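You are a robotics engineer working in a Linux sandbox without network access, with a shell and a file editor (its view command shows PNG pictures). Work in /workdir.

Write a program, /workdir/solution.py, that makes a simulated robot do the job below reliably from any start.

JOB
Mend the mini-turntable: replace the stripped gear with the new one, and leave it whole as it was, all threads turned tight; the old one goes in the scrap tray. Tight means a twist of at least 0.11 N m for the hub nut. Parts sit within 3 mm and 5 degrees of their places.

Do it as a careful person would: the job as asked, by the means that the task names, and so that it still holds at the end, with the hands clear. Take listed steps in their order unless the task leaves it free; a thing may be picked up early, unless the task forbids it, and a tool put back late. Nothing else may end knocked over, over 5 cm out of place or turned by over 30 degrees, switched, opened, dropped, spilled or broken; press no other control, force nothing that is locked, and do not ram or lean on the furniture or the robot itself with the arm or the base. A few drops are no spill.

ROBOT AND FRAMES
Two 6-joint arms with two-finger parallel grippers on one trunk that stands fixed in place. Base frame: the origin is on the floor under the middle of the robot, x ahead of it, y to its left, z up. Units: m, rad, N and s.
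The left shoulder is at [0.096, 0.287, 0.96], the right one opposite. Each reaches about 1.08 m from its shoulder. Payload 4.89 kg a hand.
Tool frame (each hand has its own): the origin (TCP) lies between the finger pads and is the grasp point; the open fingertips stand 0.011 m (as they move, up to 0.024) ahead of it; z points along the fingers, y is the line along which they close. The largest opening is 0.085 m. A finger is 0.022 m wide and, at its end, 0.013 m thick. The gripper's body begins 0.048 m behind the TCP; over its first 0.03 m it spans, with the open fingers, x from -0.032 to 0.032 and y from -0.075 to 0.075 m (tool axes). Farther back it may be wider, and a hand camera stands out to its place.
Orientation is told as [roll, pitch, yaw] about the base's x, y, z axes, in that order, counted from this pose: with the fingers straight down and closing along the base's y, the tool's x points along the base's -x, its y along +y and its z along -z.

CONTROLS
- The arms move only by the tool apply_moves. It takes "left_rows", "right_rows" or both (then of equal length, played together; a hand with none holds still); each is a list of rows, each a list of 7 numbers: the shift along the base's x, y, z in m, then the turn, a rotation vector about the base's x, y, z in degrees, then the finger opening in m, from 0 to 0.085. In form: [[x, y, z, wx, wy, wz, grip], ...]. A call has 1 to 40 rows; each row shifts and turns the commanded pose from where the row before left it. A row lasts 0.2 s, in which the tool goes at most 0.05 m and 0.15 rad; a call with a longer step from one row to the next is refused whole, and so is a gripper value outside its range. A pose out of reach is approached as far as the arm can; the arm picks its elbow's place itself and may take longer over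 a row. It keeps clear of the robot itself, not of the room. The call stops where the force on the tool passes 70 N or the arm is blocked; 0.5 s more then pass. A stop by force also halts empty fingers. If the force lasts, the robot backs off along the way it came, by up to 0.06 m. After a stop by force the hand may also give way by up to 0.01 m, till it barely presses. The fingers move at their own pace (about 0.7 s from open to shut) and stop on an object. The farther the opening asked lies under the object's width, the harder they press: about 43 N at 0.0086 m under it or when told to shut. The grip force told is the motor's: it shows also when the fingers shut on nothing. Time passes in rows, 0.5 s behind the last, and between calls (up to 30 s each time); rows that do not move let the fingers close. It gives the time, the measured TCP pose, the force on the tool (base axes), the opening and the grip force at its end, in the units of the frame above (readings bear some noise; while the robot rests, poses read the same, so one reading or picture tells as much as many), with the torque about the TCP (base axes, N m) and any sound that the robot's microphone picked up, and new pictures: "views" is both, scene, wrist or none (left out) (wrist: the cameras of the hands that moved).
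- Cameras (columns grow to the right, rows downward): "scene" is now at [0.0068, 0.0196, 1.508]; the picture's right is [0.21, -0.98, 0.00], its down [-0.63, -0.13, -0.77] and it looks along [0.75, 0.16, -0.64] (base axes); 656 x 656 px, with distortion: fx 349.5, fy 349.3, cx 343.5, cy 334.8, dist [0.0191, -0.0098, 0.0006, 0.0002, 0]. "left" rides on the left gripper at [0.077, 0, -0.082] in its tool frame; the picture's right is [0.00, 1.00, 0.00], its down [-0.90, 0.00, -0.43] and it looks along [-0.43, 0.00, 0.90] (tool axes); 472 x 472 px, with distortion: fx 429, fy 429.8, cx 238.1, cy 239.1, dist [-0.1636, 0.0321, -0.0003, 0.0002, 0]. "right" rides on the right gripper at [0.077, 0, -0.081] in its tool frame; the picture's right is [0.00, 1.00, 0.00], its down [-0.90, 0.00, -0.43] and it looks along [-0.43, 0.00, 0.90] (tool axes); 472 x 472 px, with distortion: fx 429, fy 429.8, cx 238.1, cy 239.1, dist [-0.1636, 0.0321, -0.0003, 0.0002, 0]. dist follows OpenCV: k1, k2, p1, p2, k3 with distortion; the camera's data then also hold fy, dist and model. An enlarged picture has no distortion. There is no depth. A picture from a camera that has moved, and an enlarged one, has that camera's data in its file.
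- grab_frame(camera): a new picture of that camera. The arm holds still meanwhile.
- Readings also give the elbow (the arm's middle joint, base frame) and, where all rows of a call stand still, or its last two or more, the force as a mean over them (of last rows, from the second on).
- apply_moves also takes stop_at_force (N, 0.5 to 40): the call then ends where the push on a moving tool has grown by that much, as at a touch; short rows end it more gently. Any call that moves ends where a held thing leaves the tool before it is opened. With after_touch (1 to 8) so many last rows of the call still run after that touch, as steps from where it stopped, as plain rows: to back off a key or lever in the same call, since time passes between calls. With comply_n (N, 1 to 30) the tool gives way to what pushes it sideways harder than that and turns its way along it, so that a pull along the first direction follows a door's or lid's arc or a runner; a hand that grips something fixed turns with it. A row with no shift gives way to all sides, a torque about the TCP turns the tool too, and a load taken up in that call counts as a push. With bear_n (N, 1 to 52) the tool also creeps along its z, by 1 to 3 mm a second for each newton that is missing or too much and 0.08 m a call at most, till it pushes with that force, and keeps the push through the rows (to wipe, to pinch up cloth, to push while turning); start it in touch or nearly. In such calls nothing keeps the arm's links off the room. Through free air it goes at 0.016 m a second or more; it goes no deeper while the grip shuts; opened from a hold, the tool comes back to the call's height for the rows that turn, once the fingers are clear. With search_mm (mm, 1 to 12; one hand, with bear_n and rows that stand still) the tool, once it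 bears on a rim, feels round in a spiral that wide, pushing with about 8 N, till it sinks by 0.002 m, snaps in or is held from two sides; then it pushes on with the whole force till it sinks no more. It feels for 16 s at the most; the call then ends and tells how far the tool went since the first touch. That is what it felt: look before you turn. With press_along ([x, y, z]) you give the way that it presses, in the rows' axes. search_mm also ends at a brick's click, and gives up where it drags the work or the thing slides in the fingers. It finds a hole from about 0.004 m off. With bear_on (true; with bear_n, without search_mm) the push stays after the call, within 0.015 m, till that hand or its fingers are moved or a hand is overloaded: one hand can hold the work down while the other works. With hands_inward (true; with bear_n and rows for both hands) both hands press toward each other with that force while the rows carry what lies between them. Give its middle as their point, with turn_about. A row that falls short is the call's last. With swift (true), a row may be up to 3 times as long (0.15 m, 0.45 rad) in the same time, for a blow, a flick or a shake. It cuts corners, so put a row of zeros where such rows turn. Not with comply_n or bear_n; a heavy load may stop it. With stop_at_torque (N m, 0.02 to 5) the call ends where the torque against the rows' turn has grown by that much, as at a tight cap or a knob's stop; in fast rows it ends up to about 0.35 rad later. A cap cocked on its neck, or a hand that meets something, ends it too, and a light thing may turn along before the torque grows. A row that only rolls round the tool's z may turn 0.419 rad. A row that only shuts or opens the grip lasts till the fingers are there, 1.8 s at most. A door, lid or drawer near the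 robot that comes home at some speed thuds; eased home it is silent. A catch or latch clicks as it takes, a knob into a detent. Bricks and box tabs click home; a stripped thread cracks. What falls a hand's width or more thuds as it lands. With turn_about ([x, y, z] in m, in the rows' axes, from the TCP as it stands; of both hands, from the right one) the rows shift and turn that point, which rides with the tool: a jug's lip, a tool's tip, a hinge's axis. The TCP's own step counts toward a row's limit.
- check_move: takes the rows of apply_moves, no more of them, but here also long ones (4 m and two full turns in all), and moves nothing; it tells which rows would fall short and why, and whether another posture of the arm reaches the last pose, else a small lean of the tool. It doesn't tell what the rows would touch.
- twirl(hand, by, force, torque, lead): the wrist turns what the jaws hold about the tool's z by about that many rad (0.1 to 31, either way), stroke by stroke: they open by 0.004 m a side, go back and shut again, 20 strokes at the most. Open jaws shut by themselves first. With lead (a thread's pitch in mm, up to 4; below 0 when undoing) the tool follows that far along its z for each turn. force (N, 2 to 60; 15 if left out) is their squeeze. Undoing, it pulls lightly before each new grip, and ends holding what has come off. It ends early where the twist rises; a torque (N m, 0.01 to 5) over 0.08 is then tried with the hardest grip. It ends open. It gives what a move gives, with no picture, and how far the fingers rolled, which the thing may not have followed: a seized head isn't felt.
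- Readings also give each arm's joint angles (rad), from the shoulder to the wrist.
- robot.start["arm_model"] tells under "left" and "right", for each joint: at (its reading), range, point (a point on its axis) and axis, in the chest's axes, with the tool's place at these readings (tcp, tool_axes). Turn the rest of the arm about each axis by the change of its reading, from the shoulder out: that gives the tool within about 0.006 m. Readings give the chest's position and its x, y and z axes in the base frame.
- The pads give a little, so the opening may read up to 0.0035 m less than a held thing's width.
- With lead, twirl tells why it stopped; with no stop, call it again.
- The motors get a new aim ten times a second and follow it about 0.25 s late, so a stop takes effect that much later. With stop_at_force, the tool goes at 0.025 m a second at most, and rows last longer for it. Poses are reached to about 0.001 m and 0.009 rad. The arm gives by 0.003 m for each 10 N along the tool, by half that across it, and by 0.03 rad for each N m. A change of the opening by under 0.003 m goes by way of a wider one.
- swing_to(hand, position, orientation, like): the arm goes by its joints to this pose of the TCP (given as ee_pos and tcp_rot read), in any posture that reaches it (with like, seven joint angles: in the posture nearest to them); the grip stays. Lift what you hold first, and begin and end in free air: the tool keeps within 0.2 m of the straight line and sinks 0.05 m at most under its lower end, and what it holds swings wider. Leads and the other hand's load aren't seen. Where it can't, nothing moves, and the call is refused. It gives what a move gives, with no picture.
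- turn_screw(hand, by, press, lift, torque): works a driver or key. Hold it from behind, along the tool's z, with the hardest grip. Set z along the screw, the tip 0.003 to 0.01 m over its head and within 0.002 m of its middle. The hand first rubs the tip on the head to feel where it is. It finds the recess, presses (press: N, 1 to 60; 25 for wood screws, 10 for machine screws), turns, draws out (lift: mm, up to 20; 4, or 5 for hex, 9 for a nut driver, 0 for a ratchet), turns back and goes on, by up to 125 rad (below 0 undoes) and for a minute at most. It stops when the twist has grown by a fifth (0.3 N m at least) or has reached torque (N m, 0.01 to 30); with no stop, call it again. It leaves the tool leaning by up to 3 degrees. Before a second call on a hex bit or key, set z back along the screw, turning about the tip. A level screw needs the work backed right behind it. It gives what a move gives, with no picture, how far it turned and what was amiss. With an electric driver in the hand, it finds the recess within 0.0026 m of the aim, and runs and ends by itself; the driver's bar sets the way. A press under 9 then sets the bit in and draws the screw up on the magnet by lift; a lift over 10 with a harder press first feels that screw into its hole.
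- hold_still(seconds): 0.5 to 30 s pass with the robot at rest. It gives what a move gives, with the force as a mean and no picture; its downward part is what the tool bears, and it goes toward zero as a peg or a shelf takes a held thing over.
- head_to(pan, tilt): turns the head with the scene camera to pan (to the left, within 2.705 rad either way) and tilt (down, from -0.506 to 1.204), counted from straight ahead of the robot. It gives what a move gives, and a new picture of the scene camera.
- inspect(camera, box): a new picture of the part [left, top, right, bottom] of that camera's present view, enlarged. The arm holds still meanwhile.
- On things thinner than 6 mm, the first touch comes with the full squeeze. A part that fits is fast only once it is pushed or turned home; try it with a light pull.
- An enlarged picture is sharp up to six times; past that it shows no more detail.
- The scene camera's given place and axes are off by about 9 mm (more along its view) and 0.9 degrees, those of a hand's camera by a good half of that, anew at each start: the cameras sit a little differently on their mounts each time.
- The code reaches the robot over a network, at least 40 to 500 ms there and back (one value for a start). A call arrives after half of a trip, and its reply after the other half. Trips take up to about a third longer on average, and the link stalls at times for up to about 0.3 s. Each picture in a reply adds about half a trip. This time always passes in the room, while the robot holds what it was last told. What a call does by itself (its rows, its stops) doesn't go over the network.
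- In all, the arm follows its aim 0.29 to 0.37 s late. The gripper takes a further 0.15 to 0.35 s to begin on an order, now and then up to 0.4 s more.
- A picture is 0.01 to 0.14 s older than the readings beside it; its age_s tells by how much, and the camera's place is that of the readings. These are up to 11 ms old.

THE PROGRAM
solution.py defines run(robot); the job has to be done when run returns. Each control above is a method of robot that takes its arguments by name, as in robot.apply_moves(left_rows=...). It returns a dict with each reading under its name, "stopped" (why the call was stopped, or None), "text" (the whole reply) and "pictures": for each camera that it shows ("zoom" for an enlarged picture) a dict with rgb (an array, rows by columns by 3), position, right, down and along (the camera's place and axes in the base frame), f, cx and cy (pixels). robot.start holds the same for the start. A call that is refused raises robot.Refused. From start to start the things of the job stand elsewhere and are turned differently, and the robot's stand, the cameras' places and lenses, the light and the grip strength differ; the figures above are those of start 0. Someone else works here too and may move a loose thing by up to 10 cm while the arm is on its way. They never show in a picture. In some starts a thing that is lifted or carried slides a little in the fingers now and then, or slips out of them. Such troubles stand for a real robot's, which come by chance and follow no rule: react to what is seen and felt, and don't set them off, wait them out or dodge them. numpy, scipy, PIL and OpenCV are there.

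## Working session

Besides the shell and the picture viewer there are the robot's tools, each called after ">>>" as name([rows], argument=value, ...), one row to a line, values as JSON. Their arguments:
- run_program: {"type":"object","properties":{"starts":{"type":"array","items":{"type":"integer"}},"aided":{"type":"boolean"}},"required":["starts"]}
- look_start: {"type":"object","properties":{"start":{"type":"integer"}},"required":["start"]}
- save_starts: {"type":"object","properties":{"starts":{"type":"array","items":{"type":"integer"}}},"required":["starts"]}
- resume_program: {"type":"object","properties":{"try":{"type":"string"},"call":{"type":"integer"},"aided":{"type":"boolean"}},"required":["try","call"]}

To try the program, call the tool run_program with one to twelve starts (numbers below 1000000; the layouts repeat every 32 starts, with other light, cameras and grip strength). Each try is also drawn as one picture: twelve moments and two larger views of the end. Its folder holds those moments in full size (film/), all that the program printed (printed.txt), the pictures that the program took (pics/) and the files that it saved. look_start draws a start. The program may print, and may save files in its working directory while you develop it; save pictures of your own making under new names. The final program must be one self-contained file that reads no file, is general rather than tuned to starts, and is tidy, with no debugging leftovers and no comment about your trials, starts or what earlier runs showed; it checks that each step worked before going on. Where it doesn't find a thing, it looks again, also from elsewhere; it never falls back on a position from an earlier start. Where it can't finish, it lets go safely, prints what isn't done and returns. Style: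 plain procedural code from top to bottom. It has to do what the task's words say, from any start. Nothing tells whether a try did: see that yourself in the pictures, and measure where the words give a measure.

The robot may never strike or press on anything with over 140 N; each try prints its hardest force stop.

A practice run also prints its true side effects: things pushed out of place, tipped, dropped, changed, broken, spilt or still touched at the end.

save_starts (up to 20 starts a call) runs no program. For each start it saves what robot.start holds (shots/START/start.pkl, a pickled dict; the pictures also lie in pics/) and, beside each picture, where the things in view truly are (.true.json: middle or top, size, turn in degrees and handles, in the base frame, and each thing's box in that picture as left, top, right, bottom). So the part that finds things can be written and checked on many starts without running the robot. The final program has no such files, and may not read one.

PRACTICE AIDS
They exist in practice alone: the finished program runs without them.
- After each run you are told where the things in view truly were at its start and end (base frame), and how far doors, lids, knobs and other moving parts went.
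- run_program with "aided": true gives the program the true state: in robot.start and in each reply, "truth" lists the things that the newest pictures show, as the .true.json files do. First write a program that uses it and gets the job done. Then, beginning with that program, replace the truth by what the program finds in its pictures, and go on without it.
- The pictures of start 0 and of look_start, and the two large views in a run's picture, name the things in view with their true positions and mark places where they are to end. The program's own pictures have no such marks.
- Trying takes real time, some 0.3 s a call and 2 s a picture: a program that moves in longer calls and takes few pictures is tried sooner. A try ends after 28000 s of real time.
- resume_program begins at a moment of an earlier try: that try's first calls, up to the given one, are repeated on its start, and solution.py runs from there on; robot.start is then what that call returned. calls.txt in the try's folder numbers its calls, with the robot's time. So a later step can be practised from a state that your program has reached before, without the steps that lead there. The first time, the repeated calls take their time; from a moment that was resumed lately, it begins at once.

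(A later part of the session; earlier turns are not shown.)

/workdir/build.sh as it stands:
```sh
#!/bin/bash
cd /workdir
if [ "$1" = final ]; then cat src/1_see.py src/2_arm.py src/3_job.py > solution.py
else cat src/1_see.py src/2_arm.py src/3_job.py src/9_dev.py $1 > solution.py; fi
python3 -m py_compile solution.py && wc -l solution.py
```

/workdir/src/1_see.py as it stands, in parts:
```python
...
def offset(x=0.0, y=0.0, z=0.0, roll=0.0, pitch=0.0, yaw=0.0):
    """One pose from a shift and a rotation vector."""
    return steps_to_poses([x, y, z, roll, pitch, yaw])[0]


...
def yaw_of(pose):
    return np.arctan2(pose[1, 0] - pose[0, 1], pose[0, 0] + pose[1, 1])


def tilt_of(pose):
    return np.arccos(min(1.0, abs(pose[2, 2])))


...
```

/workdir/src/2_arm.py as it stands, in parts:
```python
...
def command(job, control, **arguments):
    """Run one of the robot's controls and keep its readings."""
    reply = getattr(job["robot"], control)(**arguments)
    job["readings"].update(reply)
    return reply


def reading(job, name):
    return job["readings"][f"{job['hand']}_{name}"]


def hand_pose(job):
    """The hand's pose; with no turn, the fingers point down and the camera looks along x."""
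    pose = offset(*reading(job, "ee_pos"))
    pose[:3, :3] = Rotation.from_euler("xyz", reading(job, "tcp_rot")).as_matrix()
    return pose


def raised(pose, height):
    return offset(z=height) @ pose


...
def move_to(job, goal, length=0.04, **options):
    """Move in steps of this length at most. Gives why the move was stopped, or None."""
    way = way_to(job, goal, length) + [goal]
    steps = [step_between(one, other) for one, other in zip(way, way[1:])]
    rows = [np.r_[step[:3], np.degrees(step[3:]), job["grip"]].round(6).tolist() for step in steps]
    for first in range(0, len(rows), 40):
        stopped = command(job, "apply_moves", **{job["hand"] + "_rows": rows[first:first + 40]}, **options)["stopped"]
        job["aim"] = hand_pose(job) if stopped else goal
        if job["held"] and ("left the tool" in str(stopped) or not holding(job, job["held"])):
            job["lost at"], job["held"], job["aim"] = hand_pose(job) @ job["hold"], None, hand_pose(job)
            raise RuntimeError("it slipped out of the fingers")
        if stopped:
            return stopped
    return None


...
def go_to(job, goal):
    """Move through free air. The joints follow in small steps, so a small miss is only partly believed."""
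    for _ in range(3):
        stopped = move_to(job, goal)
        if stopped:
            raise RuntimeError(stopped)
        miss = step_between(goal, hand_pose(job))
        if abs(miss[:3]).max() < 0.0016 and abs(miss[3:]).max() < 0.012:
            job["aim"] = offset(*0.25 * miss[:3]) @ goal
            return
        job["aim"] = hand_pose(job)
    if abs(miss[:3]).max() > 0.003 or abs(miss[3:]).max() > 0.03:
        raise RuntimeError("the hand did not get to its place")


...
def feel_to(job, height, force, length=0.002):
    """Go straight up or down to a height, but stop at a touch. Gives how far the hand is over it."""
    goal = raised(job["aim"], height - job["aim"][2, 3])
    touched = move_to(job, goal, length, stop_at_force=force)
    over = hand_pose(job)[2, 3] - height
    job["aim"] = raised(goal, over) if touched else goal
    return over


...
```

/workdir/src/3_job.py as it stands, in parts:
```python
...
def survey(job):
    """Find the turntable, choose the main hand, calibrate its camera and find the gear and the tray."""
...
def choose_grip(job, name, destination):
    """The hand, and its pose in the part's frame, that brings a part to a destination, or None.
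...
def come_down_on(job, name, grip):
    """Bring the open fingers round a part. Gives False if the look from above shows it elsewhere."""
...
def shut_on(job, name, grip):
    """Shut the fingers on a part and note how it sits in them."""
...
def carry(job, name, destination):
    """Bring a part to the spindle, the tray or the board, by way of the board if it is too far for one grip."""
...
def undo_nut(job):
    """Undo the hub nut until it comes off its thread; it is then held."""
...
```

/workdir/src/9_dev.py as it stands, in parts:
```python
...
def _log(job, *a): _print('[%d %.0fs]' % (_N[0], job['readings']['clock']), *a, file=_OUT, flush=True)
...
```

```bash
cd /workdir && sed -n 1,420p src/3_job.py
```

```text
# ---------------------------------------------------------------------------
# Looking
# ---------------------------------------------------------------------------

SURE, LIKELY, FAINT = 0.42, 0.33, 0.25  # qualities of a match from near, from afar and on the spindle
BENCH_HEIGHT = 0.765  # only a first guess: the hand's camera measures the board's level
SPINDLE_TIP = 0.084
PILOT = 0.006  # how much higher the nut rests when it is off its thread
TRAY_FLOOR = 0.004
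TOOTH = np.radians(15)

# Views for the camera's calibration: turn and lean of the hand, distance, and shift to the side.
CALIBRATION_VIEWS = [(0, 0, 0.23, 0), (0, -0.25, 0.22, 0.05), (0, 0.3, 0.22, -0.05), (1.3, 0, 0.21, 0),
                     (2.4, 0.1, 0.21, 0.03), (-1.3, -0.2, 0.22, -0.03), (-1.3, 0.3, 0.22, 0.04)]


def look(job):
    """A view through the camera of the hand at work, without the fingers."""
    hand = job["hand"]
    picture = command(job, "grab_frame", camera=hand)["pictures"][hand]
    view = make_view(picture, hand_pose(job) @ job["cameras"][hand])
    return covered(view, [transform(hand_pose(job), corners) for corners in finger_solids(reading(job, "grip_width"))])


def solids_round(job, height, *left_out):
    """The solids of the known things that stand higher than this."""
    solids = [transform(pose, corners) for name, pose in job["things"].items() if name not in left_out
              for corners in SHAPES[name]["solids"]]
    return [corners for corners in solids if corners[:, 2].max() > height]


def unhidden(job, view, name, pose):
    """The view without what stands higher than the thing."""
    top = pose[2, 3] + SHAPES[name]["edges"][:, 2].max()
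    return covered(view, solids_round(job, top + 0.001, name))


def look_at(job, target, turn=0.0, lean=0.0, distance=0.23, aside=0.0):
    """Aim the hand's camera at a place and look; a far place is seen more from the side."""
    hand = job["hand"]
    place = offset(*target[:3, 3], yaw=bearing(job, hand, target))
    aimed = offset(yaw=turn) @ offset(pitch=lean) @ offset(0.077 - 0.36 * distance, aside, 0.93 * distance - 0.082)
    for slant in np.arange(0, 1.0, 0.1):
        pose = place @ offset(pitch=-slant) @ aimed
        lowest = transform(pose, hand_points(WIDE_OPEN))[:, 2].min()
        pose = raised(pose, max(0, job["level"] + TRAVEL_HEIGHT - 0.012 - lowest))
        if can_reach(job, hand, pose):
            travel_to(job, pose)
            return look(job)
    return None


def calibrate(job, shape, guess, middle):
    """Find how the camera of the hand at work sits, from views of one thing. Gives the thing's pose."""
    set_grip(job, WIDE_OPEN)
    for turn_all in (0, 0.5):
        views, seeds = [], []
        for turn, lean, distance, aside in CALIBRATION_VIEWS:
            view = look_at(job, raised(guess, middle), turn - turn_all, lean, distance, aside)
            if view is None:
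                continue
            seed, score = match_wide(view, shape, guess, 0.03 if seeds else 0.12, rise=0.012)
            if score > SURE:
                seed = seed @ offset(yaw=wrapped(yaw_of(seed) - yaw_of(guess), shape["period"] or 7)
                                     + yaw_of(guess) - yaw_of(seed))
                guess = guess if seeds else seed
                views.append(view)
                seeds.append(seed)
        if len(views) >= 5:
            pose, mount, miss = fit(views, shape, guess, [0.03, 0.03, 0.03, 0, 0, 0.1 * bool(shape["period"])],
                                    (3, 4, 3, 2, 2), [0.007] * 3 + [0.015] * 3, seeds)
            if miss < 0.7:
                job["cameras"][job["hand"]] = job["cameras"][job["hand"]] @ mount
                job["calibrated"].append(job["hand"])
                return pose
    raise RuntimeError(f"the {job['hand']} hand's camera could not be calibrated")


def find_board(job):
    """The rough pose of the turntable's frame, from the scene camera."""
    pan, tilt = job["readings"]["head pan, tilt"]
    for attempt, aside in enumerate((0, 0, 0.5, -0.5, 1.0, -1.0)):
        if attempt == 1:
            use_hand(job, "right")
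            park(job)
        picture = command(job, "head_to", pan=pan + aside, tilt=tilt)["pictures"]["scene"]
        view = make_view(picture, camera_pose(picture))
        pose, _ = match_wide(view, SHAPES["turntable"], offset(0.7, 0.6 * np.sin(pan + aside), BENCH_HEIGHT), 0.6)
        turned = [match_near(view, SHAPES["board"], pose @ offset(yaw=quarter * np.pi / 2), 0.006, 0.1)
                  for quarter in range(4)]
        pose, score = max(turned, key=lambda pair: pair[1])
        if score > 0.55:
            return pose
    raise RuntimeError("the turntable was not found")


def survey(job):
    """Find the turntable, choose the main hand, calibrate its camera and find the gear and the tray."""
    rough = find_board(job)
    job["level"] = rough[2, 3]
    job["main"], helper = sorted(HANDS, key=lambda hand: apart(arm_root(job, hand), rough))
    take_up(job, helper)
    use_hand(job, job["main"])
    axis = calibrate(job, SHAPES["top"], rough, 0.06)
    job["level"] = axis[2, 3]
    things = job["things"]
    things.update({name: raised(axis, SEATS[name]) for name in ("nut", "platter")})
    for turn in (0, 0.8, -0.8):
        view = look_at(job, raised(axis, 0.02), turn, distance=0.3)
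        frame, score = match_near(unhidden(job, view, "frame", axis), SHAPES["frame"], axis) if view else (axis, 0)
        if score > SURE:
            break
    else:
        raise RuntimeError("the turntable's frame was not found")
    things["frame"] = frame
    things["base"] = offset(*axis[:3, 3], yaw=yaw_of(frame))
    things.update({name: raised(things["base"], SEATS[name]) for name in STACK})
    search(job, ["new gear", "tray"], frame @ offset(x=0.2))


def on_spindle(job, pose):
    return apart(pose, job["things"]["base"]) < 0.006


def match_on_spindle(job, view, name, yaw):
    """A part's pose on the spindle, seated or not, and the match's quality."""
    base, shape = job["things"]["base"], SHAPES[name]
    seat = offset(*base[:3, 3], yaw=yaw) @ offset(z=SEATS[name])
    view = unhidden(job, view, name, raised(seat, 0.008))
    poses = grid(raised(seat, 0.008), z=(0.008, 0.001), yaw=(shape["period"] / 2, np.radians(2.5)))
    pose = fit([view], shape, ranked(view, shape["edges"], poses, 1.5)[0],
               [0.0001, 0.0001, 0.002, 0, 0, 0.1 * bool(shape["period"])], (3, 2, 2))[0]
    if pose[2, 3] < seat[2, 3] + 0.003:
        return match_near(view, shape, raised(pose, seat[2, 3] - pose[2, 3]), 0.002, 0.05)
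    return pose, quality(view, shape, pose)


def match_on_bench(job, view, name, near):
    """A loose thing's pose on the board or on the table round it, and the match's quality."""
    frame = job["things"]["frame"]
    known = job["things"].get(name, frame)
    centre = offset(*near[:2, 3], job["level"], yaw=yaw_of(known))

    def on_board(poses):
        local = transform(np.linalg.inv(frame), poses[:, :3, 3])
        return (gaps(local, [solid(BOARD_OUTLINE, 0, 0)]) < 0.005) & (abs(local[:, :2]).max(axis=1) > 0.09)

    return match_wide(view, SHAPES[name], centre, 0.26, allowed=on_board)


def search(job, names, near):
    """Look for things round a place, and then all over the board."""
    use_hand(job, job["main"])
    set_grip(job, WIDE_OPEN)
    frame = job["things"]["frame"]
    places = [(offset(*near[:2, 3], job["level"]), 0, 0.34)]
    places += [(frame @ offset(x, -0.02), 0, 0.34) for x in (0.22, 0, -0.22)]
    places += [(frame @ offset(x, y), turn, 0.27) for y, turn in ((-0.09, 0.9), (0.05, -0.9))
               for x in (-0.25, -0.09, 0.09, 0.25)]
    missing = list(names)
    for place, turn, distance in places:
        view = look_at(job, place, turn, distance=distance)
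        for name in list(missing) if view else []:
            pose, score = match_on_bench(job, view, name, place)
            if score < LIKELY and name in SEATS and apart(place, frame) < 0.12:
                pose, score = match_on_spindle(job, view, name, yaw_of(job["homes"].get(name, frame)))
            if score >= LIKELY:
                job["things"][name] = pose
                missing.remove(name)
        if not missing:
            return
    raise RuntimeError("not found: " + ", ".join(missing))


def confirm(job, name):
    """Look where a part should lie and bring its pose up to date. Gives whether it is there."""
    expected = job["things"][name]
    view = look(job)
    if on_spindle(job, expected):
        if name != "platter":
            check_axis(job, view)
        pose, score = match_on_spindle(job, view, name, yaw_of(expected))
    else:
        pose, score = match_near(unhidden(job, view, name, expected), SHAPES[name], expected, 0.006, np.pi / 6)
    if score < (FAINT if on_spindle(job, pose) else SURE):
        pose, score = match_on_bench(job, view, name, expected)
    if score < (FAINT if on_spindle(job, pose) else SURE):
        del job["things"][name]
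        job["lost at"] = expected
        raise RuntimeError("it is not where it was expected")
    period = SHAPES[name]["period"]
    if period:
        turned = yaw_of(pose) - yaw_of(expected)
        pose = pose @ offset(yaw=wrapped(turned, period) - turned)
    job["things"][name] = pose
    return np.linalg.norm(step_between(expected, pose) * [1, 1, 1, 0, 0, 0.03]) < 0.008


def check_hold(job, view):
    """Measure how the held part sits in the fingers. Gives whether it sits as it was taken."""
    shape, tool, hold = SHAPES[job["held"]], hand_pose(job), job["hold"]
    pose, score = match_near(view, shape, tool @ hold, 0.002, 0)
    pads = tool @ offset(z=-0.015)
    slides = grid(pads, x=(0.014, 0.0008), z=(0.01, 0.001), pitch=(0.5, 0.05)) @ np.linalg.inv(pads) @ tool @ hold
    slid = ranked(view, open_edges(view, shape, tool @ hold), slides, 1.5)[0]
    slid = fit([view], shape, slid, [0.002, 0.002, 0.002, 0.05, 0.05, 0], (3, 2, 2))[0]
    if quality(view, shape, slid) > max(score + 0.15, LIKELY):
        job["hold"] = np.linalg.inv(tool) @ slid
        return False
    if score < LIKELY:
        return False
    job["hold"] = np.linalg.inv(tool) @ pose
    return apart(pose, tool @ hold) < 0.0015


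def check_axis(job, view):
    """Measure the spindle's place anew, since the base has some play in its frame."""
    things, name = job["things"], job["held"]
    guide = "platter" if "platter" in things and on_spindle(job, things["platter"]) else "base"
    held = [transform(hand_pose(job) @ job["hold"], corners) for corners in SHAPES[name]["solids"]] if name else []
    view = covered(unhidden(job, view, guide, things[guide]), held)
    pose, score = match_near(view, SHAPES[guide], things[guide], 0.003)
    if score > 0.55 and name != "platter":
        things["base"][:2, 3] = pose[:2, 3]


# ---------------------------------------------------------------------------
# Choosing grips and places
# ---------------------------------------------------------------------------

STACK = ("nut", "platter", "ring", "bridge", "old gear")
ALL_ROUND = np.radians(sorted(range(-150, 181, 30), key=abs))
LEANS = (0, 0.2, -0.2, 0.4, 0.6, 0.75, 0.9, 1.05)

# width: between the pads. opening: to come down with. height: of the TCP over the part's foot.
# headings: of the hand on the part. fits: the turns at which the part fits its seat.
# spot: where on the board the part is best laid down.
GEAR_GRIP = dict(width=0.020, opening=0.040, height=0.036, headings=np.radians(range(30, 360, 60)),
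                 fits=np.radians([0, 60, -60, 120, -120, 180]), spot=(0, -0.13))
GRIPS = {
    "nut": dict(width=0.024, opening=0.040, height=0.026, headings=ALL_ROUND, fits=ALL_ROUND, spot=(-0.11, -0.125)),
    "platter": dict(width=0.040, opening=0.060, height=0.030, headings=ALL_ROUND, fits=GEAR_GRIP["fits"],
                    spot=(-0.25, -0.08)),
    "ring": dict(width=0.054, opening=0.068, height=0.021, headings=ALL_ROUND, fits=ALL_ROUND, spot=(-0.27, 0.06)),
    "bridge": dict(width=0.054, opening=0.068, height=0.021, headings=(0, np.pi), fits=(0, np.pi),
                   spot=(-0.163, 0.05)),
    "old gear": GEAR_GRIP,
    "new gear": GEAR_GRIP,
}


def gaps(points, solids):
    """How far each point is from the nearest of some upright solids."""
    nearest = np.full(len(points), np.inf)
    for corners in solids:
        outline = cv2.convexHull(np.float32(corners[:, :2]))[:, 0]
        sides = np.roll(outline, -1, axis=0) - outline
        outward = sides[:, ::-1] * [1, -1] / (np.linalg.norm(sides, axis=1, keepdims=True) + 1e-9)
        beside = (points[:, :2] @ outward.T - (outline * outward).sum(axis=1)).max(axis=1)
        nearest = np.minimum(nearest, np.maximum(beside, points[:, 2] - corners[:, 2].max()))
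    return nearest


def hand_points(opening):
    """Points all through the hand, in its own frame."""
    points = []
    for corners in finger_solids(opening) + HAND_BODY:
        spans = [np.linspace(low, high, int((high - low) / 0.012) + 2) for low, high in zip(corners.min(0), corners.max(0))]
        points.append(np.stack(np.meshgrid(*spans), axis=-1).reshape(-1, 3))
    return np.vstack(points)


def room_at(job, name, part, tool):
    """The room that the open hand has at a pose, when the part lies at its own."""
    points = transform(tool, hand_points(GRIPS[name]["opening"]))
    if points[:, 2].min() < part[2, 3] - 0.001:
        return 0.0
    inside_tray = ["tray"] if "tray" in job["things"] and apart(part, job["things"]["tray"]) < 0.03 else []
    return gaps(points, solids_round(job, part[2, 3] + 0.002, name, *inside_tray)).min()


def can_work_at(job, hand, tool):
    return can_reach(job, hand, tool, raised(tool, 0.03), hover_over(job, tool))


def free_spots(job, name):
    """Poses on the board with room for a part, the best first."""
    frame, shape = job["things"]["frame"], SHAPES[name]
    spots = grid(offset(*GRIPS[name]["spot"]), x=(0.5, 0.02), y=(0.3, 0.02))
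    spots = spots[np.argsort(np.linalg.norm(spots[:, :2, 3] - GRIPS[name]["spot"], axis=1))]
    corners = shape["solids"][0] * [1, 1, 0]
    footprint = np.vstack([corners * share for share in (0, 0.35, 0.7, 1)])
    others = solids_round(job, job["level"], name) + job["blocked"]
    found = []
    for spot in spots:
        points = transform(spot, footprint)
        if gaps(points - [0, 0, 1], [solid(BOARD_OUTLINE, 0, 0)]).max() < -0.008:
            if gaps(transform(frame, points), others).min() > 0.018:
                found.append(frame @ spot)
        if len(found) == 12:
            break
    return found


def goals_for(job, name, destination):
    """The poses at which a part may end on the spindle, in the tray or on the board, the best first."""
    things = job["things"]
    if destination == "spindle":
        seat = offset(*things["base"][:3, 3], yaw=yaw_of(job["homes"][name]))
        return [seat @ offset(z=SEATS[name] + PILOT * (name == "nut"), yaw=turn) for turn in GRIPS[name]["fits"]]
    if destination == "tray":
        return [things["tray"] @ offset(z=TRAY_FLOOR, yaw=turn) for turn in ALL_ROUND]
    turns = GRIPS[name]["fits"] if name == "bridge" else ALL_ROUND
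    return [spot @ offset(yaw=turn) for spot in free_spots(job, name) for turn in turns]


def choose_goal(job, hand, name, hold, goals):
    """The first of the goals to which the hand can bring a part that it holds so, or None."""
    for goal in goals:
        tool = goal @ np.linalg.inv(hold)
        if can_work_at(job, hand, tool) and room_at(job, name, goal, tool) > 0.003:
            return goal
    return None


def choose_grip(job, name, destination):
    """The hand, and its pose in the part's frame, that brings a part to a destination, or None.

    Work on the spindle is done upright with the main hand. Far places are reached by
    leaning the hand about the line of its pads, so that the part stays level.
    """
    part, grip = job["things"][name], GRIPS[name]
    upright = destination == "spindle" or on_spindle(job, part)
    options = []
    for lean in LEANS[:1] if upright else LEANS:
        corner = 0.012 * np.cos(lean) + 0.011 * abs(np.sin(lean))
        for heading in grip["headings"]:
            pose = offset(z=grip["height"] - 0.024 + corner, yaw=heading) @ offset(pitch=lean) @ offset(z=0.012)
            room = room_at(job, name, part, part @ pose)
            for hand in [job["main"]] if upright else HANDS:
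                twist = abs(wrapped(yaw_of(part @ pose) - bearing(job, hand, part)))
                cost = 3 * abs(lean) + 0.2 * twist + 1.5 * (hand != job["main"]) + 60 * max(0, 0.012 - room)
                if room > 0.003:
                    options.append((cost, hand, pose))
    goals = goals_for(job, name, destination)
    for _, hand, pose in sorted(options, key=lambda option: option[0]):
        if can_work_at(job, hand, part @ pose) and choose_goal(job, hand, name, np.linalg.inv(pose), goals) is not None:
            return hand, pose
    return None


# ---------------------------------------------------------------------------
# Taking and laying down
# ---------------------------------------------------------------------------

TOUCH = 4.0  # N


def come_down_on(job, name, grip):
    """Bring the open fingers round a part. Gives False if the look from above shows it elsewhere."""
    job["grip"] = GRIPS[name]["opening"]
    travel_to(job, hover_over(job, job["things"][name] @ grip))
    if not confirm(job, name):
        return False
    tool = job["things"][name] @ grip
    go_to(job, raised(tool, 0.03))
    if feel_to(job, tool[2, 3], TOUCH, 0.005) > 0.002:
        raise RuntimeError("the fingers met something on their way down")
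    return True


def shut_on(job, name, grip):
    """Shut the fingers on a part and note how it sits in them."""
    set_grip(job, 0)
    if not holding(job, name):
        raise RuntimeError("the fingers did not get hold of it")
    part = job["things"].pop(name)
    if on_spindle(job, part):
        job["homes"].setdefault(name, part)
    job["held"], job["hold"] = name, np.linalg.inv(grip)
    job["hold"][[0, 2], 3] = (np.linalg.inv(hand_pose(job)) @ part)[[0, 2], 3]


def lift(job):
    """Lift the hand, clear of the spindle if it is there, and on to where it can travel."""
    tool = job["aim"]
    rise = min(0.03, job["level"] + TRAVEL_HEIGHT - tool[2, 3])
    if job["held"] and on_spindle(job, tool @ job["hold"]):
        rise = job["level"] + SPINDLE_TIP + 0.006 - (tool @ job["hold"])[2, 3]
    if rise > 0.002 and feel_to(job, tool[2, 3] + rise, 12, 0.005) < -0.003:
        raise RuntimeError("the hand is held down")
    tool = job["aim"]
    go_to(job, tool @ offset(z=max(0, job["level"] + TRAVEL_HEIGHT - tool[2, 3]) / tool[2, 2]))


def release(job):
    """Open the fingers and note the part where the hand has put it."""
    name, part = job["held"], hand_pose(job) @ job["hold"]
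    height = part[2, 3] if on_spindle(job, part) else job["level"] + TRAY_FLOOR * in_tray(job, part)
    job["things"][name] = offset(*part[:2, 3], height, yaw=yaw_of(part))
    job["held"] = None
    set_grip(job, GRIPS[name]["opening"])


def in_tray(job, pose):
    return "tray" in job["things"] and apart(pose, job["things"]["tray"]) < 0.03


def feeling_moves(name, short):
    """Shifts along a spiral and turns to try, for a part that stands so far over its seat."""
    turns = [0] * 16
    if short < 0.013 and name == "bridge":
        turns = [0, 1, -1, 0, 2, -2] * 3
    elif short < 0.007 and name == "new gear":
        turns = [0, 2, -2, 4, -4, 7, -7] * 3
    elif short < 0.0095 and name == "platter":
        turns = [0, 0, 2, -2, 0, 4, -4, 0] + [sign * turn for turn in range(6, 31, 3) for sign in (1, -1, 1, -1)]
    spiral = [(0.0004 + 0.00006 * (k % 16)) * np.exp(2.4j * k) for k in range(len(turns))]
```

```bash
cd /workdir && sed -n 421,900p src/3_job.py
```

```text
    return [offset(shift.real, shift.imag, yaw=np.radians(turn)) for shift, turn in zip(spiral, turns)]


def seat_part(job, goal):
    """Slide the held part down the spindle; where it sticks, feel round for the way in."""
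    name, grip = job["held"], np.linalg.inv(job["hold"])
    height = (goal @ grip)[2, 3]
    go_to(job, raised(goal @ grip, job["level"] + SPINDLE_TIP + 0.004 - goal[2, 3]))
    short = feel_to(job, height - 0.002, TOUCH) - 0.002
    while short > 0.002:
        stuck, centre = short, goal
        for move in feeling_moves(name, stuck):
            goal = centre @ move
            move_to(job, raised(goal @ grip, stuck + 0.0015), 0.002)
            short = feel_to(job, height - 0.002, TOUCH) - 0.002
            if short < stuck - 0.002:
                break
        else:
            raise RuntimeError(f"it sticks {1000 * short:.0f} mm over its seat")


def lay(job, destination):
    """Bring the held part to the spindle, the tray or the board, let go and look at it."""
    hand, name = job["hand"], job["held"]
    for _ in range(3):
        goal = choose_goal(job, hand, name, job["hold"], goals_for(job, name, destination))
        if goal is None:
            raise RuntimeError(f"it cannot be brought to the {destination}")
        travel_to(job, hover_over(job, goal @ np.linalg.inv(job["hold"])))
        view = look(job)
        if not check_hold(job, view) and destination == "spindle":
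            raise RuntimeError("it has slid in the fingers")
        if destination == "spindle":
            check_axis(job, view)
        if destination != "tray" or check_tray(job, view):
            break
    else:
        raise RuntimeError("the tray does not stay in its place")
    if destination != "board":
        goal[:2, 3] = job["things"]["base" if destination == "spindle" else "tray"][:2, 3]
    tool = goal @ np.linalg.inv(job["hold"])
    if destination == "spindle":
        seat_part(job, goal)
    else:
        go_to(job, raised(tool, 0.035))
        feel_to(job, tool[2, 3] + 0.006, TOUCH, 0.005)
        if feel_to(job, tool[2, 3] - 0.0015, TOUCH) > 0.006:
            job["blocked"].append(transform(goal, SHAPES[name]["solids"][0]))
            raise RuntimeError("something is in its way")
    release(job)
    tool = job["aim"]
    go_to(job, raised(tool, 0.03))
    go_to(job, hover_over(job, tool))
    confirm(job, name)


def check_tray(job, view):
    """Measure the tray's place, past the held gear. Gives whether it is still where it was."""
    expected = job["things"]["tray"]
    view = covered(view, [transform(hand_pose(job) @ job["hold"], corners) for corners in SHAPES[job["held"]]["solids"]])
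    pose, score = match_near(view, SHAPES["tray"], expected, 0.012, 0.15)
    if score < SURE:
        pose, score = match_on_bench(job, view, "tray", expected)
    if score < SURE:
        job["lost at"] = job["things"].pop("tray")
        raise RuntimeError("the tray is not where it was")
    job["things"]["tray"] = pose
    return apart(pose, expected) < 0.015


def let_go(job):
    """After a mishap: lay a held part on the board, open the fingers and lift the hand."""
    try:
        if job["held"]:
            lift(job)
            lay(job, "board")
    except RuntimeError:
        if job["held"]:
            feel_to(job, job["level"] + 0.015, TOUCH)
            release(job)
    set_grip(job, max(0.04, min(WIDE_OPEN, reading(job, "grip_width") + 0.012)))
    lift(job)


def lies_at(job, name, destination):
    part = job["things"][name]
    if destination == "spindle":
        return on_spindle(job, part) and part[2, 3] < job["level"] + SEATS[name] + PILOT * (name == "nut") + 0.0025
    if destination == "tray":
        return in_tray(job, part)
    return apart(part, job["things"]["base"]) > 0.09


def carry(job, name, destination):
    """Bring a part to the spindle, the tray or the board, by way of the board if it is too far for one grip."""
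    for _ in range(12):
        try:
            stop = destination
            if not job["held"]:
                missing = [thing for thing in (name, "tray") if thing not in job["things"]]
                if missing:
                    search(job, missing, job["lost at"])
                if lies_at(job, name, destination):
                    return
                choice = choose_grip(job, name, stop)
                if choice is None:
                    stop = "board"
                    choice = choose_grip(job, name, stop)
                if choice is None:
                    raise RuntimeError("no hand can get at it")
                hand, grip = choice
                use_hand(job, hand)
                if hand not in job["calibrated"]:
                    job["things"][name] = calibrate(job, SHAPES[name], job["things"][name], 0.015)
                if not come_down_on(job, name, grip):
                    continue
                shut_on(job, name, grip)
            lift(job)
            lay(job, stop)
        except RuntimeError as trouble:
            print(f"{name}: {trouble}; trying again")
            let_go(job)
    raise RuntimeError(f"the {name} could not be brought to the {destination}")


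# ---------------------------------------------------------------------------
# The hub nut
# ---------------------------------------------------------------------------

PITCH = 1.0  # mm
TIGHT = 0.16  # N m, safely over the 0.11 asked for


def turn_nut(job, by, rise, **options):
    """Twirl the nut, which stands so far over its seat. Gives why that stopped and the angle turned."""
    pose = offset(*job["things"]["nut"][:2, 3], job["level"] + SEATS["nut"] + rise + GRIPS["nut"]["height"],
                  yaw=bearing(job, job["hand"], job["things"]["nut"]))
    go_to(job, pose)
    reply = command(job, "twirl", hand=job["hand"], by=by, force=30, lead=float(np.sign(by)) * PITCH, **options)
    job["grip"], job["aim"] = GRIPS["nut"]["opening"], hand_pose(job)
    return str(reply["stopped"]), abs(reply["fingers rolled"])


def reach_nut(job):
    """Bring the main hand's open fingers round the nut on the spindle. Gives their pose on it."""
    use_hand(job, job["main"])
    for _ in range(3):
        choice = choose_grip(job, "nut", "board")
        if choice and come_down_on(job, "nut", choice[1]):
            return choice[1]
    raise RuntimeError("the hand cannot get at the hub nut")


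def undo_nut(job):
    """Undo the hub nut until it comes off its thread; it is then held."""
    reach_nut(job)
    turned = 0.0
    for _ in range(7):
        rise = min(PILOT, turned * PITCH / 1000 / (2 * np.pi))
        why, angle = turn_nut(job, -14, rise)
        turned += angle
        if "come off" in why:
            job["things"]["nut"] = hand_pose(job) @ offset(z=-GRIPS["nut"]["height"])
            shut_on(job, "nut", offset(z=GRIPS["nut"]["height"]))
            job["thread"] = turned
            return
    raise RuntimeError("the hub nut does not come off")


def tighten_nut(job):
    """Screw the hub nut down until its twist rises, and see that it sits on the platter."""
    reach_nut(job)
    turned = 0.0
    for _ in range(7):
        rise = max(0.0, PILOT - turned * PITCH / 1000 / (2 * np.pi))
        why, angle = turn_nut(job, 14, rise, torque=TIGHT)
        turned += angle
        if "torque asked for" in why:
            break
    else:
        raise RuntimeError("the hub nut does not get tight")
    tool = hand_pose(job)
    go_to(job, raised(tool, 0.03))
    go_to(job, hover_over(job, tool))
    confirm(job, "nut")
    if job["things"]["nut"][2, 3] > job["level"] + SEATS["nut"] + 0.002:
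        raise RuntimeError("the hub nut got tight before it was down on the platter")


# ---------------------------------------------------------------------------
# The job
# ---------------------------------------------------------------------------


def new_job(robot):
    chest = offset(*robot.start["chest position"])
    chest[:3, :3] = np.array(robot.start["chest axes"]).T
    job = {"robot": robot, "readings": dict(robot.start), "arms": robot.start["arm_model"], "chest": chest,
           "held": None, "hold": None, "level": BENCH_HEIGHT,
           "cameras": {}, "calibrated": [], "things": {}, "homes": {}, "blocked": []}
    for hand in HANDS:
        take_up(job, hand)
        job["cameras"][hand] = np.linalg.inv(hand_pose(job)) @ camera_pose(robot.start["pictures"][hand])
    return job


def mend(job):
    things, homes = job["things"], job["homes"]
    survey(job)
    homes["nut"] = things["nut"]
    undo_nut(job)
    for name in ("nut", "platter", "ring", "bridge"):
        carry(job, name, "board")
    carry(job, "old gear", "tray")

    # The new gear's teeth go in line with the frame, and the platter's socket follows the gear's hub.
    old_turn = yaw_of(homes["old gear"])
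    homes["new gear"] = offset(yaw=old_turn - wrapped(old_turn - yaw_of(things["frame"]), TOOTH))
    carry(job, "new gear", "spindle")
    homes["platter"] = homes["platter"] @ offset(yaw=wrapped(yaw_of(things["new gear"]) - old_turn, np.pi / 3))
    for name in ("bridge", "ring", "platter", "nut"):
        carry(job, name, "spindle")
    tighten_nut(job)


def run(robot):
    job = new_job(robot)
    for step in (mend, let_go, park):
        try:
            step(job)
        except (RuntimeError, robot.Refused) as trouble:
            print("Not done:", trouble)
```

```bash
cd /workdir && ls runs | tail -15 && cat r_tail.py mkresume.py lg.sh && grep -n "CARRY platter spindle" -A14 runs/020_start11/log.txt | cut -c1-210 | head -40
```

```text
018_start9
019_start19
019_start9
020_start10
020_start11
020_start16
020_start18
020_start2
020_start21
020_start24
020_start3
020_start5
020_start6
020_start7
020_start8

import pickle
STATE = pickle.loads(%STATE%)
def new_job(robot):
    return dict(STATE, robot=robot, readings=dict(robot.start))
def mend(job):
    job["homes"]["new gear"] = job["homes"]["old gear"]
    for name in ("new gear", "bridge", "ring", "platter", "nut"):
        carry(job, name, "spindle")
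    tighten_nut(job)
import sys
tail=open(sys.argv[1]).read().replace('%STATE%', repr(open(sys.argv[2],'rb').read()))
open('/workdir/_tail.py','w').write(tail)
#!/bin/bash
sed -e 's/stopped in row \([0-9]*\) ([a-z]* hand): the held thing left the tool; the commanded pose is now the measured one/SLIP row \1/' -e 's/apply_moves/mv/' -e 's/tilt 0.0 //g' -e 's/ y[a]*$//' -e 's/  */ /g' "$@" | cut -c1-170
99:[248 599s] CARRY platter spindle
100-[251 603s]   confirm platter True (525.8 208.4 765.7) yaw -45.0 tilt 0.0 q[0.93]  TRUE [0.526, 0.209] foot 0.765 yaw -45.0 tilt 0
101-[255 610s]   shut left (527.0 208.5 795.3) yaw -15.3 tilt 0.2 w 40.5 32.1
102-[261 619s]   hold was (-1.2 0.0 -29.6) yaw -30.0 tilt 0.0
103-[261 619s]   hold True (-1.1 0.1 -29.6) yaw -30.0 tilt 0.0 q[0.88, 0.86] => (760.3 89.0 885.5) yaw -45.2 tilt 0.3  TRUE [0.76, 0.089] foot 0.884 yaw -45.0 tilt 0
104-[261 619s]   axis (760.2 88.9 765.7) yaw -45.1 tilt 0.0 q[]  TRUE [0.76, 0.089] foot 0.765 yaw -45.0 tilt 0
105-[263 625s]     apply_moves (760.2 89.8 859.4) yaw -15.2 tilt 0.2 w 40.5  TOUCH  [0.5, 0.0, 0.7] aim (761.1 88.5 883.6) ya
106-[265 628s]     apply_moves (760.9 88.7 852.2) yaw -15.3 tilt 0.3 w 40.5  TOUCH  [-0.3, 0.2, 0.6] aim (761.5 88.3 860.9) ya
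107-[267 631s]     apply_moves (761.2 88.9 852.1) yaw -15.2 tilt 0.2 w 40.5  TOUCH  [-0.7, 0.2, 1.7] aim (761.8 88.0 853.7) ya
108-[269 633s]     apply_moves (761.2 89.0 852.2) yaw -15.2 tilt 0.2 w 40.5  TOUCH  [-0.9, -1.3, 0.3] aim (761.5 88.7 853.7) ya
109-[271 635s]     apply_moves (761.0 89.0 852.2) yaw -13.4 tilt 0.3 w 40.5  TOUCH  [0.4, -0.4, 1.1] aim (761.2 87.9 853.7) ya
110-[273 638s]     apply_moves (761.2 88.7 852.3) yaw -17.3 tilt 0.3 w 40.5  TOUCH  [0.0, -2.3, 0.8] aim (762.1 88.3 853.7) ya
111-[275 640s]     apply_moves (760.9 89.0 852.2) yaw -15.7 tilt 0.3 w 40.5  TOUCH  [-0.2, -1.2, 0.5] aim (761.0 88.6 853.7) ya
112-[277 643s]     apply_moves (761.0 89.0 852.1) yaw -11.5 tilt 0.3 w 40.5  TOUCH  [0.4, -0.1, 0.2] aim (761.7 87.6 853.7) ya
113-[279 646s]     apply_moves (761.1 88.9 852.3) yaw -19.6 tilt 0.2 w 40.5  TOUCH  [-0.7, -2.9, 0.2] aim (761.9 88.8 853.7) ya
```

View /workdir/start0/pics/000_scene.png

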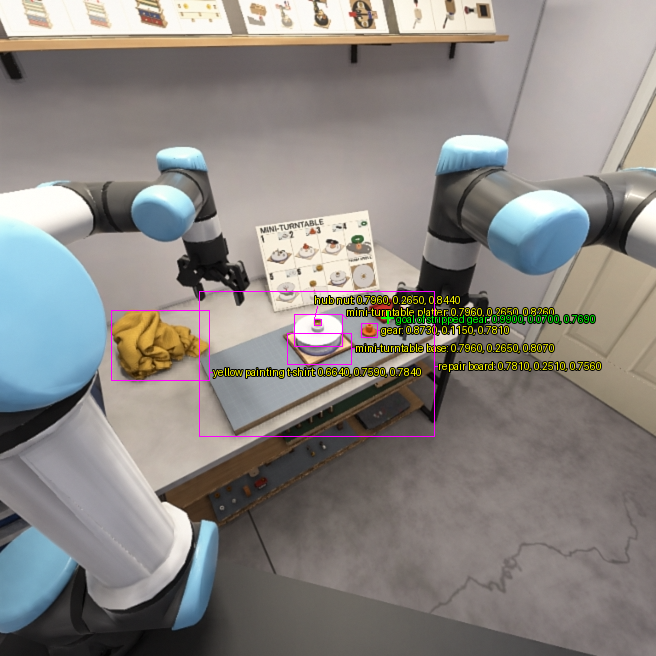

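```bash
cd /workdir && cp -r src src_bak1 && python3 - <<'EOF'
import re
p='src/2_arm.py'; s=open(p).read()
s=s.replace('''        job["aim"] = hand_pose(job) if stopped else goal
        if job["held"]''','''        job["aim"] = hand_pose(job) if stopped else offset(*0.5 * (hand_pose(job)[:2, 3] - goal[:2, 3])) @ goal
        if job["held"]''')
s=s.replace('''        if abs(miss[:3]).max() < 0.0016 and abs(miss[3:]).max() < 0.012:
            job["aim"] = offset(*0.25 * miss[:3]) @ goal
            return
''','''        if abs(miss[:3]).max() < 0.0016 and abs(miss[3:]).max() < 0.012:
            return
''')
s=s.replace('''    over = hand_pose(job)[2, 3] - height
    job["aim"] = raised(goal, over) if touched else goal
    return over''','''    if not touched:
        return 0.0
    x, y, over = hand_pose(job)[:3, 3] - goal[:3, 3]
    job["aim"] = offset(0.5 * x, 0.5 * y, over) @ goal
    return over''')
open(p,'w').write(s)
EOF
cat > x_ins.py <<'EOF'

def _row(job, x=0, y=0, z=0, yaw=0): return [x, y, z, 0, 0, yaw, job["grip"]]
def _mv(job, rows, **k):
    r = command(job, "apply_moves", **{job["hand"] + "_rows": rows}, **k)
    job["aim"] = hand_pose(job)
    return r
def mend(job):
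    things, homes = job["things"], job["homes"]
    survey(job)
    homes["nut"] = things["nut"]
    undo_nut(job)
    carry(job, "nut", "board")
    hand, grip = choose_grip(job, "platter", "board")
    come_down_on(job, "platter", grip)
    shut_on(job, "platter", grip)
    seat = hand_pose(job)
    def rep(tag, r=None):
        d = (hand_pose(job)[:3, 3] - seat[:3, 3]) * 1000
        _log(job, 'X', tag, 'd %.1f %.1f %.1f' % tuple(d), 'yaw %.1f tilt %.1f' % (np.degrees(yaw_of(hand_pose(job)) - yaw_of(seat)), np.degrees(tilt_of(hand_pose(job)))), reading(job, 'wrist_force'), reading(job, 'torque'))
        if r: _log(job, '      TEXT', [l for l in r['text'].split('\n') if not re.match(r'(left|right|chest|head|clock|truth)', l)][:3])
        return d[2] / 1000
    for dx, dyaw in [(0, 0), (1.5, 0), (0, 8), (-1.0, -20), (0, 0)]:
        feel_to(job, seat[2, 3] + 0.040, 15, 0.005)
        rep('--- up; next %s %s' % (dx, dyaw))
        go_to(job, raised(seat, 0.039) @ offset(x=dx / 1000, yaw=np.radians(dyaw)))
        feel_to(job, seat[2, 3] - 0.002, 4)
        short = rep('felt')
        for k in range(3):
            if short < 0.002: break
            if short < 0.009 and k > 0 or short < 0.009 and dyaw:
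                for sgn in (1, -1, -1, 1):
                    r = _mv(job, [_row(job, yaw=sgn * 2.0)] * 16, bear_n=4, stop_at_torque=0.3) if False else _mv(job, [_row(job, yaw=sgn * 2.0)] * 16, bear_n=4)
                    short = rep('turned', r)
                    if short < 0.005: break
            else:
                r = _mv(job, [_row(job)] * 2, bear_n=8, search_mm=3)
                short = rep('searched', r)
        if short > 0.005: break
import re
def let_go(job): pass
def park(job, _p=park):
    if not job["held"]: _p(job)
EOF
./build.sh x_ins.py
```

```text
1358 solution.py
```

>>> run_program(starts=[11,16,1], aided=true)

```text
start 11: the program ran to its end; ended at 413 s after 96 calls; force stops 0; side effects: tt plate is still touched; picture: runs/021_start11/film.png
truly, at the start (base frame, m): gear middle [0.88, 0.017, 0.781], turned 113.0 degrees; mini-turntable platter middle [0.76, 0.088, 0.826], turned -45.0 degrees; hub nut middle [0.76, 0.088, 0.844], turned -45.0 degrees; scrap tray top [0.816, -0.089, 0.769], turned -47.0 degrees; mini-turntable base middle [0.76, 0.088, 0.807], turned -45.0 degrees; repair board middle [0.746, 0.074, 0.756], turned -45.0 degrees; yellow painting t-shirt middle [0.629, 0.583, 0.784]
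truly, at the end (base frame, m): gear middle [0.88, 0.017, 0.781], turned 113.0 degrees; mini-turntable platter middle [0.76, 0.088, 0.826], turned -77.0 degrees; hub nut middle [0.593, 0.077, 0.772], turned -172.0 degrees; scrap tray top [0.816, -0.089, 0.769], turned -47.0 degrees; mini-turntable base middle [0.76, 0.088, 0.807], turned -45.0 degrees; repair board middle [0.746, 0.074, 0.756], turned -45.0 degrees; scrap tray middle [0.816, -0.089, 0.776], turned -47.0 degrees; turntable leaflet middle [1.018, 0.236, 0.873], turned -47.0 degrees
real 488 s, cpu 17 s, calls 96

start 16: the program ran to its end; ended at 374 s after 78 calls; force stops 0; side effects: tt plate is still touched; picture: runs/021_start16/film.png
truly, at the start (base frame, m): gear middle [0.458, -0.487, 0.781], turned -157.0 degrees; mini-turntable platter middle [0.6, -0.375, 0.826], turned -90.0 degrees; hub nut middle [0.6, -0.375, 0.844], turned -90.0 degrees; scrap tray top [0.611, -0.525, 0.769], turned 9.0 degrees; scrap tray middle [0.611, -0.525, 0.776], turned 9.0 degrees; mini-turntable base middle [0.6, -0.375, 0.807], turned -90.0 degrees; repair board middle [0.58, -0.375, 0.756], turned -90.0 degrees
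truly, at the end (base frame, m): gear middle [0.458, -0.487, 0.781], turned -157.0 degrees; mini-turntable platter middle [0.6, -0.376, 0.833], turned -82.0 degrees; hub nut middle [0.478, -0.265, 0.772], turned 150.0 degrees; scrap tray top [0.611, -0.525, 0.769], turned 9.0 degrees; mini-turntable base middle [0.6, -0.375, 0.807], turned -90.0 degrees; repair board middle [0.58, -0.375, 0.756], turned -90.0 degrees; scrap tray middle [0.611, -0.525, 0.776], turned 9.0 degrees; turntable leaflet middle [0.922, -0.411, 0.873], turned -78.0 degrees
real 422 s, cpu 14 s, calls 78

start 1: the program ran to its end; ended at 379 s after 73 calls; force stops 0; side effects: tt plate is still touched; picture: runs/021_start1/film.png
truly, at the start (base frame, m): gear middle [0.874, -0.085, 0.781], turned 144.0 degrees; mini-turntable platter middle [0.796, 0.124, 0.826], turned -45.0 degrees; hub nut middle [0.796, 0.124, 0.844], turned -45.0 degrees; scrap tray top [0.99, -0.071, 0.769], turned -45.0 degrees; mini-turntable base middle [0.796, 0.124, 0.807], turned -45.0 degrees; repair board middle [0.781, 0.109, 0.756], turned -45.0 degrees
truly, at the end (base frame, m): gear middle [0.874, -0.085, 0.781], turned 144.0 degrees; mini-turntable platter middle [0.795, 0.124, 0.833], turned -68.0 degrees; hub nut middle [0.633, 0.111, 0.772], turned 166.0 degrees; scrap tray top [0.99, -0.071, 0.769], turned -45.0 degrees; mini-turntable base middle [0.795, 0.124, 0.807], turned -45.0 degrees; repair board middle [0.781, 0.109, 0.756], turned -45.0 degrees; scrap tray middle [0.99, -0.071, 0.776], turned -45.0 degrees; turntable leaflet middle [1.04, 0.33, 0.873], turned -30.0 degrees
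real 433 s, cpu 15 s, calls 73
```

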